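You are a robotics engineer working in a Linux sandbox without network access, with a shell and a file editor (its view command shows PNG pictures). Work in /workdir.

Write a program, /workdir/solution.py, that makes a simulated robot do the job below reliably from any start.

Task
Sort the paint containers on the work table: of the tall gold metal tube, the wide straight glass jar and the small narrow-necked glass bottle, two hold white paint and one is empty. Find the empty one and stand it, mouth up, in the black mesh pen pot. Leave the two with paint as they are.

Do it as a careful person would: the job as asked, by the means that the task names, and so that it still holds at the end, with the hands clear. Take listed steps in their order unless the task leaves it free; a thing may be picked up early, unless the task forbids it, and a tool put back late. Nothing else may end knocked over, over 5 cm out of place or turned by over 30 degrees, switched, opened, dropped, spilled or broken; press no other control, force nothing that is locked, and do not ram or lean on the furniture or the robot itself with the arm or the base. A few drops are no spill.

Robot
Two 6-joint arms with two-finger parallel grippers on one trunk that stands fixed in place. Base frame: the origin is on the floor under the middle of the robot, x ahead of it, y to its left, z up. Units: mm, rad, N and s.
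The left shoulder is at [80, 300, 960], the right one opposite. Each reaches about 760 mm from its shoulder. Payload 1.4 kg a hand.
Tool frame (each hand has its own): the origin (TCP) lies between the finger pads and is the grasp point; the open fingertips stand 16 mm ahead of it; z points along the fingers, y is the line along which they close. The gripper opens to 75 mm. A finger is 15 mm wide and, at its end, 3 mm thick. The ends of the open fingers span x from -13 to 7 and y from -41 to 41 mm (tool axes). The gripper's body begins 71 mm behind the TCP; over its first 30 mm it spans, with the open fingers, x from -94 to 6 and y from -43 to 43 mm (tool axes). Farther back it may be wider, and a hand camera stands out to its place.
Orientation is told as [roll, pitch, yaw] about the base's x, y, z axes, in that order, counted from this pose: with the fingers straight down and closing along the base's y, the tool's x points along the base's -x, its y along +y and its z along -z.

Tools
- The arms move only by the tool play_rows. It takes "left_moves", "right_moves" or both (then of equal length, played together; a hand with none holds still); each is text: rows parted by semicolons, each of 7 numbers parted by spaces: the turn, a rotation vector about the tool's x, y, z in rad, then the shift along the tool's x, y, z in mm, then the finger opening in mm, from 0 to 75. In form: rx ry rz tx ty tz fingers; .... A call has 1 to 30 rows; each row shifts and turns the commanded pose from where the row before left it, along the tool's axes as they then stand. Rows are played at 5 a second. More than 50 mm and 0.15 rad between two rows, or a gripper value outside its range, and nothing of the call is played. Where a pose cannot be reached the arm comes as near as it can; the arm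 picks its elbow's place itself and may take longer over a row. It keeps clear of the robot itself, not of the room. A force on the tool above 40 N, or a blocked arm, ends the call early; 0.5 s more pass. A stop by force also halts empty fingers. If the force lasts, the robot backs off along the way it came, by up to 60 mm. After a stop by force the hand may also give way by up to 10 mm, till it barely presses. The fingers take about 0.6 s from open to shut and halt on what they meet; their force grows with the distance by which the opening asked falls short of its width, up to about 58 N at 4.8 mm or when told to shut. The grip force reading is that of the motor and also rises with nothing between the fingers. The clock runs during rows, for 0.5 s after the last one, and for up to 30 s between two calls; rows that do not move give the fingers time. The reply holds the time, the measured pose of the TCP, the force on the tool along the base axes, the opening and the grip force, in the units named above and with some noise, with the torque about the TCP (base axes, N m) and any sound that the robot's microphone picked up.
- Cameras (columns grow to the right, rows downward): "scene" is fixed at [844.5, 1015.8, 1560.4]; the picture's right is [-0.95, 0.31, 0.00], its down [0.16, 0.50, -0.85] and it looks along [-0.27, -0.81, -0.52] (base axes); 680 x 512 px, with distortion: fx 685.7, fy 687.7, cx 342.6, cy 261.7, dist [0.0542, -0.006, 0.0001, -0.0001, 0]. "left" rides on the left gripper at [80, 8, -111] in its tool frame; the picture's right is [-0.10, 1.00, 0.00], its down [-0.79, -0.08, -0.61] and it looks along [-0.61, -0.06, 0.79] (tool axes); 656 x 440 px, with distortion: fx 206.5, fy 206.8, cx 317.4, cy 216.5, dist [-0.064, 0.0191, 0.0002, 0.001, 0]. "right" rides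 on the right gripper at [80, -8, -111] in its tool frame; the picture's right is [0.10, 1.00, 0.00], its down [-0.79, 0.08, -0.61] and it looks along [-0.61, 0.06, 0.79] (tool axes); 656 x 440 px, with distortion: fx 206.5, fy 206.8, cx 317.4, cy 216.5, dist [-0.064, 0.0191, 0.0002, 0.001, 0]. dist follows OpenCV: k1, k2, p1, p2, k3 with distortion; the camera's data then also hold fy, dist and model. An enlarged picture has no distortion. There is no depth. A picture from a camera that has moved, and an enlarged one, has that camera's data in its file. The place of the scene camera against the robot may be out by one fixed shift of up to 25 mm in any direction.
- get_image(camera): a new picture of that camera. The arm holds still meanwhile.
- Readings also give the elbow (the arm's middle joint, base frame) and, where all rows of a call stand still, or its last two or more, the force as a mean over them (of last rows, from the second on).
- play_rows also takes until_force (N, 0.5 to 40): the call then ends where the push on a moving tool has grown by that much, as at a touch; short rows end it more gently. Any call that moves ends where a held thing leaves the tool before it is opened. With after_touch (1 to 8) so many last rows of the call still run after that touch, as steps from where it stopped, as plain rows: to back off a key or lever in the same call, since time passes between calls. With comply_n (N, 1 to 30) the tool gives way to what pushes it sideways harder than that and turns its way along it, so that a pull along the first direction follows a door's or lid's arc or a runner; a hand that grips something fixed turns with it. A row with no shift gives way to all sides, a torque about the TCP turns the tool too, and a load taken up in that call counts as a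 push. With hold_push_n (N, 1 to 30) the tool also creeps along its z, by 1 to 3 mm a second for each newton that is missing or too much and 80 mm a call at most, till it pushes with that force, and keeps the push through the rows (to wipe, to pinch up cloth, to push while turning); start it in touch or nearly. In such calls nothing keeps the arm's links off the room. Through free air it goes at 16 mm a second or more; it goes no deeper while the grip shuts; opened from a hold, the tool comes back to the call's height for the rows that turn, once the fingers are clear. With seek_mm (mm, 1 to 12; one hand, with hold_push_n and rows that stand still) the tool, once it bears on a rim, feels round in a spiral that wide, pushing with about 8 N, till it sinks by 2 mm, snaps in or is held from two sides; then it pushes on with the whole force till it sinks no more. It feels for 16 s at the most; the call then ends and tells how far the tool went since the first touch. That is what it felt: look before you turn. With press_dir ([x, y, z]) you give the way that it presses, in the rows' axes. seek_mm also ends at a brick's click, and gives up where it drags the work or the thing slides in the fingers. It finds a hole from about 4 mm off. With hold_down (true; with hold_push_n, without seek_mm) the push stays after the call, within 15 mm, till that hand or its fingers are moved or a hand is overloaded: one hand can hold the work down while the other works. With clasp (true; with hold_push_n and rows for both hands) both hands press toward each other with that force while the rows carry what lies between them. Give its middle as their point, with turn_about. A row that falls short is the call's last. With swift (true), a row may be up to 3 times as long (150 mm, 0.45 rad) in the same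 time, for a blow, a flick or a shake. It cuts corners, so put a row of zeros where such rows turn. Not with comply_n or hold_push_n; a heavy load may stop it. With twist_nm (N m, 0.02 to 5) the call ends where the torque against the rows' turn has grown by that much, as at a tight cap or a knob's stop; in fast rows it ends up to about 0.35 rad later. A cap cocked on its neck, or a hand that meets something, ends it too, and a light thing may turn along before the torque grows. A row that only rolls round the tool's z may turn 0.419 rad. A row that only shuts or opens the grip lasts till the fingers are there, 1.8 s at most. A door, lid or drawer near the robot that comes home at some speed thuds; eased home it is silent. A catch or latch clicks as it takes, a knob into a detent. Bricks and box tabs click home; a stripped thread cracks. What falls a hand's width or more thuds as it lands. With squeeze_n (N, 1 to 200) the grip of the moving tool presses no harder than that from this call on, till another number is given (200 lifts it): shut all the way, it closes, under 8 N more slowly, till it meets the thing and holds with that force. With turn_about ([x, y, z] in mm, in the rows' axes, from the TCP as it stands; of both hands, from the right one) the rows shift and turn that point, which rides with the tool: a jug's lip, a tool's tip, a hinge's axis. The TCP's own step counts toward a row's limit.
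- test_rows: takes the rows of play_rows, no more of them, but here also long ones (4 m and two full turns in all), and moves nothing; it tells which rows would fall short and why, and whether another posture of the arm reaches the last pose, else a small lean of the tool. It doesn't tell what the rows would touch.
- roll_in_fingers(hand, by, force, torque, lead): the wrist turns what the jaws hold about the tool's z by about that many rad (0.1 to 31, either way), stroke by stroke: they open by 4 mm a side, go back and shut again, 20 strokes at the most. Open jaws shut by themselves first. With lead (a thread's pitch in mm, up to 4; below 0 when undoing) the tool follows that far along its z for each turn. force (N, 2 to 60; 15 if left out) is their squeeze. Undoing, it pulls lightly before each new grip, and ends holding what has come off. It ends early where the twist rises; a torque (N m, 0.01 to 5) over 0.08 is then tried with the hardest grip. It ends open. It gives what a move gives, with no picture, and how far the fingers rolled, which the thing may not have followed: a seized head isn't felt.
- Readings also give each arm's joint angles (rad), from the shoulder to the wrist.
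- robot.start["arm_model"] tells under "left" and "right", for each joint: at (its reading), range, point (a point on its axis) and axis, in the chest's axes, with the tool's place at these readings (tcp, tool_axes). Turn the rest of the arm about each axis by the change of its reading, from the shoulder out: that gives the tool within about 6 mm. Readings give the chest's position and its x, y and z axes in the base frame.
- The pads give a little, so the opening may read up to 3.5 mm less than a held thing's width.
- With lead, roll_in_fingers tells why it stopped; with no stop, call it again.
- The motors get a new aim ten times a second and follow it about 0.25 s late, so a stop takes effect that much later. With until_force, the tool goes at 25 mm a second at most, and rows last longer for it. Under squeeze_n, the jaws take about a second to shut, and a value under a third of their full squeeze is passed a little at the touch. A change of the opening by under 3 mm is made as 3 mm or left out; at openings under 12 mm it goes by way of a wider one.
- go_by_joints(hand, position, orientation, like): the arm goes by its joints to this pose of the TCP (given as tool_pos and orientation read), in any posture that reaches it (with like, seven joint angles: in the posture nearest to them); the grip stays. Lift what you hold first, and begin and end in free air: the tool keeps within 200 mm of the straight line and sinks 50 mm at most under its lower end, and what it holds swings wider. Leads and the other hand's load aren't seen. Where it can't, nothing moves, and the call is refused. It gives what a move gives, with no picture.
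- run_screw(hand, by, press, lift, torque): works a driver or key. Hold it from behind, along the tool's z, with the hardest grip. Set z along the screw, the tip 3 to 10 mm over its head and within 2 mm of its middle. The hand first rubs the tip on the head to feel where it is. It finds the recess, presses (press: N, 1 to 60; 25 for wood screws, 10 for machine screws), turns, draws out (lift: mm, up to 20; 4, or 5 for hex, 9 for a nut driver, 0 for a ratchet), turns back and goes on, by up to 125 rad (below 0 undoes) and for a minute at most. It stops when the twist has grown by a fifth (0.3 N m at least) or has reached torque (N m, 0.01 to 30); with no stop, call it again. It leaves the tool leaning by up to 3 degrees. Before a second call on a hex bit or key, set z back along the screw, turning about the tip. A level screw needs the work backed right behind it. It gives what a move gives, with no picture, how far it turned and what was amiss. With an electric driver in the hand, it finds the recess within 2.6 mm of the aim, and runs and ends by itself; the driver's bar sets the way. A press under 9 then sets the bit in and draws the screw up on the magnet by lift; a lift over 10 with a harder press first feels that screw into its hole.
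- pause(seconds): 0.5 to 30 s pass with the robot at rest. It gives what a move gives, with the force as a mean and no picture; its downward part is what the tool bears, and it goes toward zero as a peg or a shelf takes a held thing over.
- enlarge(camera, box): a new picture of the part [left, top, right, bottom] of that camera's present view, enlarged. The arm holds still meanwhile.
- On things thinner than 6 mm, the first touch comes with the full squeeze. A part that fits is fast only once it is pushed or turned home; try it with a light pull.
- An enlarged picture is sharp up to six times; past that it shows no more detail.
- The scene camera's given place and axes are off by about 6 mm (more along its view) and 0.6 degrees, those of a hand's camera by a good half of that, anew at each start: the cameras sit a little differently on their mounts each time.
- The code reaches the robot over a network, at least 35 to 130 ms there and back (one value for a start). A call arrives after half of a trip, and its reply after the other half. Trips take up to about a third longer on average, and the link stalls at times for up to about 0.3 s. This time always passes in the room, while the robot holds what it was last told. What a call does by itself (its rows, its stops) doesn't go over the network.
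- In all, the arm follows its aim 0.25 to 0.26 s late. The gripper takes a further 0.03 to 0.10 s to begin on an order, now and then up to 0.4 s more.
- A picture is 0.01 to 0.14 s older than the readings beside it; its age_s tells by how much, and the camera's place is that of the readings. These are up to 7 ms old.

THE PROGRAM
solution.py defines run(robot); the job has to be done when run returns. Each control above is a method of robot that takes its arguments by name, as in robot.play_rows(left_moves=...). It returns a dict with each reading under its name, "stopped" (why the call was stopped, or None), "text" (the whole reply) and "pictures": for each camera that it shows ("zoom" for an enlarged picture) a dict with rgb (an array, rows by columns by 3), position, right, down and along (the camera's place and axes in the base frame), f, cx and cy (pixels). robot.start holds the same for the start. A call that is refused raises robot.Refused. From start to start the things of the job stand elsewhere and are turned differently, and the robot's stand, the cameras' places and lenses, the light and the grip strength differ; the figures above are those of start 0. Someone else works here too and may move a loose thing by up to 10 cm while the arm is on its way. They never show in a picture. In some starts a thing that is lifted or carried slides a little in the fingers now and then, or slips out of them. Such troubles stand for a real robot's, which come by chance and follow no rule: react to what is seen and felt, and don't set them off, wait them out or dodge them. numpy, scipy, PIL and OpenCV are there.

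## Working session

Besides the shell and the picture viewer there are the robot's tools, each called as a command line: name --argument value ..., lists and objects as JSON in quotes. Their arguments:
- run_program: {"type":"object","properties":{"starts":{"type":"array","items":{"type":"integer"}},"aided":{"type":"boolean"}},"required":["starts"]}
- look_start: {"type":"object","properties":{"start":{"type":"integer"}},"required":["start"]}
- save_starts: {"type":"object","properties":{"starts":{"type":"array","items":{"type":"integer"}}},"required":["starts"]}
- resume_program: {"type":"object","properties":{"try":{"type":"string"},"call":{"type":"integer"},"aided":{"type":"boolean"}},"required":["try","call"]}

Start 0 reads:
time: 0.0
left_tool_pos: [391.1, 300.1, 883.4]
left_orientation: [-0.009, 0.033, -0.005]
left_ft_force: [0.4, 0.3, -0.4]
left_ft_torque: [0.0, -0.03, -0.02]
left_opening: 75.0
left_grip_force: 0.1
left_joint angles: [-0.003, 0.478, 0.0, 1.621, 1.075, 1.562, -0.009]
left_elbow: [201.9, 301.2, 1194.1]
right_tool_pos: [394.3, -300.3, 884.4]
right_orientation: [-0.007, 0.012, 0.009]
right_ft_force: [-0.2, -0.8, -0.2]
right_ft_torque: [0.0, 0.04, 0.01]
right_opening: 75.0
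right_grip_force: 0.2
right_joint angles: [0.003, 0.469, 0.0, 1.628, 1.056, 1.578, -0.005]
right_elbow: [198.8, -300.0, 1195.1]
chest position: [-0.0, -0.1, 960.0]
chest axes: [[1.0, 0.0, 0.0], [0.0, 1.0, 0.0], [0.0, 0.0, 1.0]]
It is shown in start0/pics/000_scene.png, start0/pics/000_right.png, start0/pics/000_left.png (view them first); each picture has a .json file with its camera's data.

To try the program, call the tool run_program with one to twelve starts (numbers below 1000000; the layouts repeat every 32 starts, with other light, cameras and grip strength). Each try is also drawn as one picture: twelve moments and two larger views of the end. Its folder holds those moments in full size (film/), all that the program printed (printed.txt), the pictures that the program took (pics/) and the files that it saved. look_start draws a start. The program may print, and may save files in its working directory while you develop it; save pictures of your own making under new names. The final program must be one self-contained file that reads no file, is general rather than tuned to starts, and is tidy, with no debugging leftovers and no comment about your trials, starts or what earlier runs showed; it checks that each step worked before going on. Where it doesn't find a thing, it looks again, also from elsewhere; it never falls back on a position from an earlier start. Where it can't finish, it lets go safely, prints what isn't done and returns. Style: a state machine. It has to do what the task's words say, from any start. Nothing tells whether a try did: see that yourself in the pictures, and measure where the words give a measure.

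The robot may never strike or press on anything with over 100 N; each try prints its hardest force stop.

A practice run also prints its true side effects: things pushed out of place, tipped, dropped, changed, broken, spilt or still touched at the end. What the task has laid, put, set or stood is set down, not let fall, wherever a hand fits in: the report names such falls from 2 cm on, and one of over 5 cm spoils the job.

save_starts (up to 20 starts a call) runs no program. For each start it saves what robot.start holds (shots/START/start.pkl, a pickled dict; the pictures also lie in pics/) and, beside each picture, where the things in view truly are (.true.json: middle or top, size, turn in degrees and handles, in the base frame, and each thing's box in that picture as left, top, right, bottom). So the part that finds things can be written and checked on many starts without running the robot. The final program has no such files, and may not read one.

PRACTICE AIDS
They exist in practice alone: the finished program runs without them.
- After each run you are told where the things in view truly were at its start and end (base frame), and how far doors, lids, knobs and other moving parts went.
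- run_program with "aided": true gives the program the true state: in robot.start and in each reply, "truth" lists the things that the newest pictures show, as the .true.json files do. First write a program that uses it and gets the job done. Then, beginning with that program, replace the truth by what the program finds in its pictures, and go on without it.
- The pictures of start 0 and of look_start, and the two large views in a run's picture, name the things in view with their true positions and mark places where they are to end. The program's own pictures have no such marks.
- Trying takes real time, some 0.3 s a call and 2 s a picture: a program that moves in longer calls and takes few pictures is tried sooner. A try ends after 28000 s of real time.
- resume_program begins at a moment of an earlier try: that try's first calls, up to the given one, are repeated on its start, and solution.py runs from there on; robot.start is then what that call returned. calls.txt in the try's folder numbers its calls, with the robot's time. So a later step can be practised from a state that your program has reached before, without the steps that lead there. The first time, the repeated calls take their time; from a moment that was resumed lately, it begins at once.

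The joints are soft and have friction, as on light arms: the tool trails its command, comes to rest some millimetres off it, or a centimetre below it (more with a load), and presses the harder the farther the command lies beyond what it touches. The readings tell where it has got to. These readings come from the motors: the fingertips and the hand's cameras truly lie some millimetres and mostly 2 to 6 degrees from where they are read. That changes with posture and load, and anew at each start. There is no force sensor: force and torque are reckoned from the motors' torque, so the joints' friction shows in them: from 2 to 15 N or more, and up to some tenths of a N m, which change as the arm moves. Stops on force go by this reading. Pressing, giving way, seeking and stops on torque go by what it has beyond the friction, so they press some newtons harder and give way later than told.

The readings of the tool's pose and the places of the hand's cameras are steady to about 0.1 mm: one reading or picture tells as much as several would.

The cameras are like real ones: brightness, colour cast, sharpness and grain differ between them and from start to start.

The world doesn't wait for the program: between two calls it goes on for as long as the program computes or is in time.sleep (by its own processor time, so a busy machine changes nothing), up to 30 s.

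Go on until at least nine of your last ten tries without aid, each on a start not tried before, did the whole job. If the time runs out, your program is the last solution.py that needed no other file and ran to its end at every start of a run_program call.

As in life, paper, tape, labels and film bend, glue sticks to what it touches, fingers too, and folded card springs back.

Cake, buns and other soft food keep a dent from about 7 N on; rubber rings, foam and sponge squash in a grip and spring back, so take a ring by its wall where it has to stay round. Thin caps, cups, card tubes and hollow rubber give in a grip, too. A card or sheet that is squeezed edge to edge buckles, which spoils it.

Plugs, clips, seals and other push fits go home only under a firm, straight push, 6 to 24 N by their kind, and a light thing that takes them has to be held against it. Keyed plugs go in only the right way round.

```bash
cd /workdir; ls -laR . | head -50; cat start0/pics/*.json; nproc; python3 -V
```

```text
.:
total 16
drwxr-xr-x  4 agent agent 4096 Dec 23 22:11 .
drwxr-xr-x 22 root  root  4096 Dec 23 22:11 ..
drwxr-xr-x  2 agent agent 4096 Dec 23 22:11 pics
drwxr-xr-x  3 agent agent 4096 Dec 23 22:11 start0

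./pics:
total 8
drwxr-xr-x 2 agent agent 4096 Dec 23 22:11 .
drwxr-xr-x 4 agent agent 4096 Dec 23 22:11 ..

./start0:
total 12
drwxr-xr-x 3 agent agent 4096 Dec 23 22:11 .
drwxr-xr-x 4 agent agent 4096 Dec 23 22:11 ..
drwxr-xr-x 2 agent agent 4096 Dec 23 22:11 pics

./start0/pics:
total 1188
drwxr-xr-x 2 agent agent   4096 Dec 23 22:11 .
drwxr-xr-x 3 agent agent   4096 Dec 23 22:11 ..
-rw-r--r-- 1 agent agent    273 Jan  1  1970 000_left.json
-rw-r--r-- 1 agent agent 368351 Jan  1  1970 000_left.png
-rw-r--r-- 1 agent agent    271 Jan  1  1970 000_right.json
-rw-r--r-- 1 agent agent 314389 Jan  1  1970 000_right.png
-rw-r--r-- 1 agent agent    274 Jan  1  1970 000_scene.json
-rw-r--r-- 1 agent agent 509425 Jan  1  1970 000_scene.png
{"position": [314.7, 309.2, 996.6], "right": [0.1016, 0.9948, -0.0115], "down": [0.8072, -0.0757, 0.5854], "along": [0.5815, -0.0687, -0.8107], "f": 206.5, "cx": 317.4, "cy": 216.5, "fy": 206.8, "dist": [-0.064, 0.0191, 0.0002, 0.001, 0], "model": "radial", "age_s": 0.128}{"position": [315.0, -309.2, 996.8], "right": [-0.1061, 0.9944, -0.0048], "down": [0.7941, 0.0876, 0.6015], "along": [0.5985, 0.06, -0.7989], "f": 206.5, "cx": 317.4, "cy": 216.5, "fy": 206.8, "dist": [-0.064, 0.0191, 0.0002, 0.001, 0], "model": "radial", "age_s": 0.098}{"position": [844.5, 1015.8, 1560.4], "right": [-0.9495, 0.3138, 0.0], "down": [0.164, 0.4962, -0.8526], "along": [-0.2676, -0.8095, -0.5226], "f": 685.7, "cx": 342.6, "cy": 261.7, "fy": 687.7, "dist": [0.0542, -0.006, 0.0001, -0.0001, 0], "model": "radial", "age_s": 0.128}2
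Python 3.13.15
```

View /workdir/start0/pics/000_scene.png

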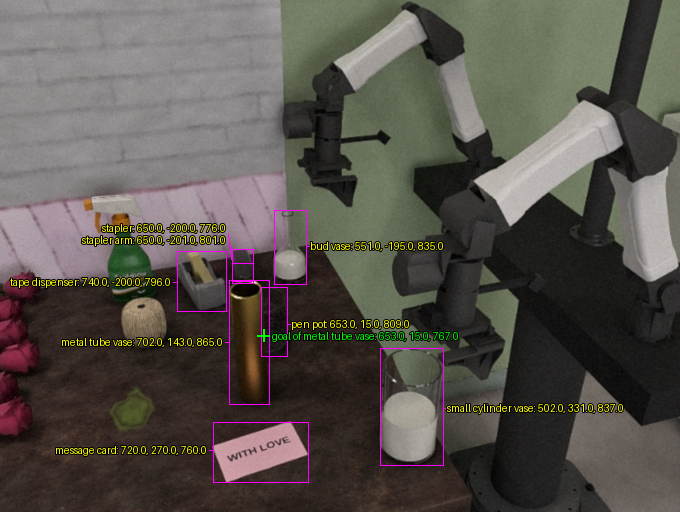

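View /workdir/start0/pics/000_right.png

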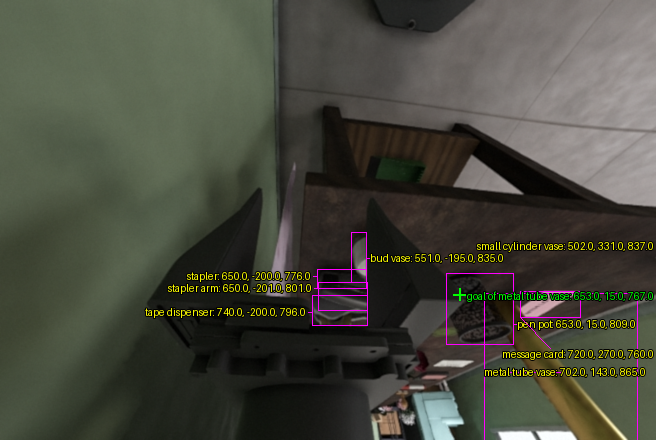

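View /workdir/start0/pics/000_left.png

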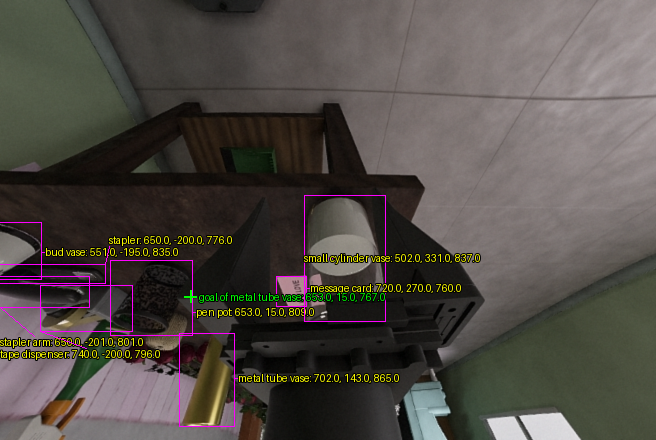

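save_starts --starts '[0,1,2,3,4,5,6,7,8,9,10,11,12,13,14,15,16,17,18,19]'

```text
shots/0: start.pkl, pics/000_scene.true.json, pics/000_right.true.json, pics/000_left.true.json
shots/1: start.pkl, pics/000_scene.true.json, pics/000_right.true.json, pics/000_left.true.json
shots/2: start.pkl, pics/000_scene.true.json, pics/000_right.true.json, pics/000_left.true.json
shots/3: start.pkl, pics/000_scene.true.json, pics/000_right.true.json, pics/000_left.true.json
shots/4: start.pkl, pics/000_scene.true.json, pics/000_right.true.json, pics/000_left.true.json
shots/5: start.pkl, pics/000_scene.true.json, pics/000_right.true.json, pics/000_left.true.json
shots/6: start.pkl, pics/000_scene.true.json, pics/000_right.true.json, pics/000_left.true.json
shots/7: start.pkl, pics/000_scene.true.json, pics/000_right.true.json, pics/000_left.true.json
shots/8: start.pkl, pics/000_scene.true.json, pics/000_right.true.json, pics/000_left.true.json
shots/9: start.pkl, pics/000_scene.true.json, pics/000_right.true.json, pics/000_left.true.json
shots/10: start.pkl, pics/000_scene.true.json, pics/000_right.true.json, pics/000_left.true.json
shots/11: start.pkl, pics/000_scene.true.json, pics/000_right.true.json, pics/000_left.true.json
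shots/12: start.pkl, pics/000_scene.true.json, pics/000_right.true.json, pics/000_left.true.json
shots/13: start.pkl, pics/000_scene.true.json, pics/000_right.true.json, pics/000_left.true.json
shots/14: start.pkl, pics/000_scene.true.json, pics/000_right.true.json, pics/000_left.true.json
shots/15: start.pkl, pics/000_scene.true.json, pics/000_right.true.json, pics/000_left.true.json
shots/16: start.pkl, pics/000_scene.true.json, pics/000_right.true.json, pics/000_left.true.json
shots/17: start.pkl, pics/000_scene.true.json, pics/000_right.true.json, pics/000_left.true.json
shots/18: start.pkl, pics/000_scene.true.json, pics/000_right.true.json, pics/000_left.true.json
shots/19: start.pkl, pics/000_scene.true.json, pics/000_right.true.json, pics/000_left.true.json
```

```bash
cd /workdir; ls -R shots/0; cat shots/0/pics/000_scene.true.json; python3 -c "
import pickle
d=pickle.load(open('shots/0/start.pkl','rb'))
for k,v in d.items():
    if k=='pictures':
        for c,p in v.items(): print(c,{a:(b if a!='rgb' else b.shape) for a,b in p.items()})
    else: print(k,':',v)
"; pip list 2>/dev/null; free -g
```

```text
shots/0:
pics
start.pkl

shots/0/pics:
000_left.json
000_left.png
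000_left.true.json
000_right.json
000_right.png
000_right.true.json
000_scene.json
000_scene.png
000_scene.true.json
{"time_s": 0.0, "things": [{"name": "metal tube vase", "centre": [702.0, 143.0, 865.0], "size": [50.0, 50.0, 210.0], "yaw": 58.0, "tilt": 0, "foot_top_z": [760.0, 970.0], "box": [229, 280, 269, 404]}, {"name": "pen pot", "centre": [653.0, 15.0, 809.0], "size": [80.0, 80.0, 98.0], "yaw": 17.0, "tilt": 0, "foot_top_z": [760.0, 858.0], "box": [261, 287, 287, 356]}, {"name": "bud vase", "centre": [551.0, -195.0, 835.0], "size": [69.0, 69.0, 150.0], "yaw": 14.0, "tilt": 0, "foot_top_z": [760.0, 910.0], "box": [274, 210, 306, 284]}, {"name": "small cylinder vase", "centre": [502.0, 331.0, 837.0], "size": [84.0, 84.0, 155.0], "yaw": 0.0, "tilt": 0, "foot_top_z": [760.0, 915.0], "box": [380, 348, 443, 465]}, {"name": "stapler arm", "centre": [650.0, -201.0, 801.0], "handles": [[654.0, -160.0, 816.0]], "moves": "turns", "axis": [-0.99, 0.1, 0.0], "pivot": [644.0, -259.0, 784.0], "now": -0.0, "shut_open": [0.0, 9.0], "box": [232, 249, 253, 281]}, {"name": "stapler", "centre": [650.0, -200.0, 776.0], "size": [150.0, 38.0, 32.0], "yaw": -96.0, "tilt": 0, "foot_top_z": [760.0, 792.0], "box": [232, 263, 253, 283]}, {"name": "message card", "centre": [720.0, 270.0, 760.0], "corners": [[787.0, 239.0, 760.0], [779.0, 314.0, 760.0], [653.0, 301.0, 760.0], [661.0, 226.0, 760.0]], "top_z": 761.0, "own_corners": [[779.0, 314.0, 760.0], [653.0, 301.0, 760.0], [661.0, 226.0, 760.0], [787.0, 239.0, 760.0]], "lies_open": 1.0, "box": [213, 422, 308, 482]}, {"name": "tape dispenser", "centre": [740.0, -200.0, 796.0], "size": [150.0, 58.0, 72.0], "yaw": -80.0, "tilt": 0, "foot_top_z": [760.0, 832.0], "box": [177, 251, 226, 311]}]}stopped : None
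text : time: 0.0
left_tool_pos: [391.1, 300.1, 883.4]
left_orientation: [-0.009, 0.033, -0.005]
left_ft_force: [0.4, 0.3, -0.4]
left_ft_torque: [0.0, -0.03, -0.02]
left_opening: 75.0
left_grip_force: 0.1
left_joint angles: [-0.003, 0.478, 0.0, 1.621, 1.075, 1.562, -0.009]
left_elbow: [201.9, 301.2, 1194.1]
right_tool_pos: [394.3, -300.3, 884.4]
right_orientation: [-0.007, 0.012, 0.009]
right_ft_force: [-0.2, -0.8, -0.2]
right_ft_torque: [0.0, 0.04, 0.01]
right_opening: 75.0
right_grip_force: 0.2
right_joint angles: [0.003, 0.469, 0.0, 1.628, 1.056, 1.578, -0.005]
right_elbow: [198.8, -300.0, 1195.1]
chest position: [-0.0, -0.1, 960.0]
chest axes: [[1.0, 0.0, 0.0], [0.0, 1.0, 0.0], [0.0, 0.0, 1.0]]
time : 0.0
left_tool_pos : [391.1, 300.1, 883.4]
left_orientation : [-0.009, 0.033, -0.005]
left_ft_force : [0.4, 0.3, -0.4]
left_ft_torque : [0.0, -0.03, -0.02]
left_opening : 75.0
left_grip_force : 0.1
left_joint angles : [-0.003, 0.478, 0.0, 1.621, 1.075, 1.562, -0.009]
left_elbow : [201.9, 301.2, 1194.1]
right_tool_pos : [394.3, -300.3, 884.4]
right_orientation : [-0.007, 0.012, 0.009]
right_ft_force : [-0.2, -0.8, -0.2]
right_ft_torque : [0.0, 0.04, 0.01]
right_opening : 75.0
right_grip_force : 0.2
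right_joint angles : [0.003, 0.469, 0.0, 1.628, 1.056, 1.578, -0.005]
right_elbow : [198.8, -300.0, 1195.1]
chest position : [-0.0, -0.1, 960.0]
chest axes : [[1.0, 0.0, 0.0], [0.0, 1.0, 0.0], [0.0, 0.0, 1.0]]
scene {'position': array([ 844.5, 1015.8, 1560.4]), 'right': array([-0.9495,  0.3138,  0.    ]), 'down': array([ 0.164 ,  0.4962, -0.8526]), 'along': array([-0.2676, -0.8095, -0.5226]), 'f': 685.7, 'cx': 342.6, 'cy': 261.7, 'fy': 687.7, 'dist': array([ 0.0542, -0.006 ,  0.0001, -0.0001,  0.    ]), 'model': 'radial', 'age_s': 0.128, 'rgb': (512, 680, 3)}
right {'position': array([ 315. , -309.2,  996.8]), 'right': array([-0.1061,  0.9944, -0.0048]), 'down': array([0.7941, 0.0876, 0.6015]), 'along': array([ 0.5985,  0.06  , -0.7989]), 'f': 206.5, 'cx': 317.4, 'cy': 216.5, 'fy': 206.8, 'dist': array([-0.064 ,  0.0191,  0.0002,  0.001 ,  0.    ]), 'model': 'radial', 'age_s': 0.098, 'rgb': (440, 656, 3)}
left {'position': array([314.7, 309.2, 996.6]), 'right': array([ 0.1016,  0.9948, -0.0115]), 'down': array([ 0.8072, -0.0757,  0.5854]), 'along': array([ 0.5815, -0.0687, -0.8107]), 'f': 206.5, 'cx': 317.4, 'cy': 216.5, 'fy': 206.8, 'dist': array([-0.064 ,  0.0191,  0.0002,  0.001 ,  0.    ]), 'model': 'radial', 'age_s': 0.128, 'rgb': (440, 656, 3)}
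arm_model : {'left': {'at': [-0.00419, 0.47892, 0.0, 1.62211, 1.0746, 1.56207, -0.00855], 'range': [[-2.58309, 3.01942], [-1.53589, 2.05949], [0.0, 0.0], [0.03491, 3.05433], [-1.53589, 1.53589], [0.03491, 3.10669], [-2.05949, 2.05949]], 'point': [[60.0, 300.0, -40.9], [80.0, 300.1, 0.0], [80.0, 300.1, 0.0], [201.6, 300.6, 234.3], [443.4, 301.5, 162.2], [480.3, 301.7, 86.9], [439.6, 301.3, 52.9]], 'axis': [[0.0, 0.0, -1.0], [-0.0041, 1.0, 0.0], [0.0, 0.0, 0.0], [-0.0041, 1.0, 0.0], [-0.0041, 1.0, 0.0], [0.9994, 0.0041, -0.0339], [0.0339, 0.0089, 0.9994]], 'slides': [False, False, False, False, False, False, False], 'tcp': [391.2, 300.3, -76.5], 'tool_axes': [[-0.9994, 0.0045, 0.0338], [0.0042, 1.0, -0.0091], [-0.0339, -0.0089, -0.9994]]}, 'right': {'at': [0.00279, 0.46897, 0.0, 1.62892, 1.05627, 1.5776, -0.00524], 'range': [[-2.58309, 3.01942], [-1.53589, 2.05949], [0.0, 0.0], [0.03491, 3.05433], [-1.53589, 1.53589], [0.03491, 3.10669], [-2.05949, 2.05949]], 'point': [[60.0, -300.0, -40.9], [80.0, -299.9, 0.0], [80.0, -299.9, 0.0], [199.3, -299.6, 235.5], [441.3, -298.9, 164.1], [479.8, -298.8, 89.6], [439.9, -299.2, 54.8]], 'axis': [[0.0, 0.0, 1.0], [-0.0029, 1.0, 0.0], [0.0, 0.0, 0.0], [-0.0029, 1.0, 0.0], [-0.0029, 1.0, 0.0], [-0.9999, -0.0029, 0.0126], [-0.0126, -0.0069, -0.9999]], 'slides': [False, False, False, False, False, False, False], 'tcp': [394.2, -300.4, -75.6], 'tool_axes': [[-0.9999, -0.0082, 0.0127], [-0.0083, 0.9999, -0.0068], [-0.0126, -0.0069, -0.9999]]}}
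               total        used        free      shared  buff/cache   available
Mem:               3           0           3           0           0           3
Swap:              0           0           0
```

save_starts --starts '[20,21,22,23,24,25,26,27,28,29,30,31,32,33,34,35,36,37,38,39]'

```text
shots/20: start.pkl, pics/000_scene.true.json, pics/000_right.true.json, pics/000_left.true.json
shots/21: start.pkl, pics/000_scene.true.json, pics/000_right.true.json, pics/000_left.true.json
shots/22: start.pkl, pics/000_scene.true.json, pics/000_right.true.json, pics/000_left.true.json
shots/23: start.pkl, pics/000_scene.true.json, pics/000_right.true.json, pics/000_left.true.json
shots/24: start.pkl, pics/000_scene.true.json, pics/000_right.true.json, pics/000_left.true.json
shots/25: start.pkl, pics/000_scene.true.json, pics/000_right.true.json, pics/000_left.true.json
shots/26: start.pkl, pics/000_scene.true.json, pics/000_right.true.json, pics/000_left.true.json
shots/27: start.pkl, pics/000_scene.true.json, pics/000_right.true.json, pics/000_left.true.json
shots/28: start.pkl, pics/000_scene.true.json, pics/000_right.true.json, pics/000_left.true.json
shots/29: start.pkl, pics/000_scene.true.json, pics/000_right.true.json, pics/000_left.true.json
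shots/30: start.pkl, pics/000_scene.true.json, pics/000_right.true.json, pics/000_left.true.json
shots/31: start.pkl, pics/000_scene.true.json, pics/000_right.true.json, pics/000_left.true.json
shots/32: start.pkl, pics/000_scene.true.json, pics/000_right.true.json, pics/000_left.true.json
shots/33: start.pkl, pics/000_scene.true.json, pics/000_right.true.json, pics/000_left.true.json
shots/34: start.pkl, pics/000_scene.true.json, pics/000_right.true.json, pics/000_left.true.json
shots/35: start.pkl, pics/000_scene.true.json, pics/000_right.true.json, pics/000_left.true.json
shots/36: start.pkl, pics/000_scene.true.json, pics/000_right.true.json, pics/000_left.true.json
shots/37: start.pkl, pics/000_scene.true.json, pics/000_right.true.json, pics/000_left.true.json
shots/38: start.pkl, pics/000_scene.true.json, pics/000_right.true.json, pics/000_left.true.json
shots/39: start.pkl, pics/000_scene.true.json, pics/000_right.true.json, pics/000_left.true.json
```

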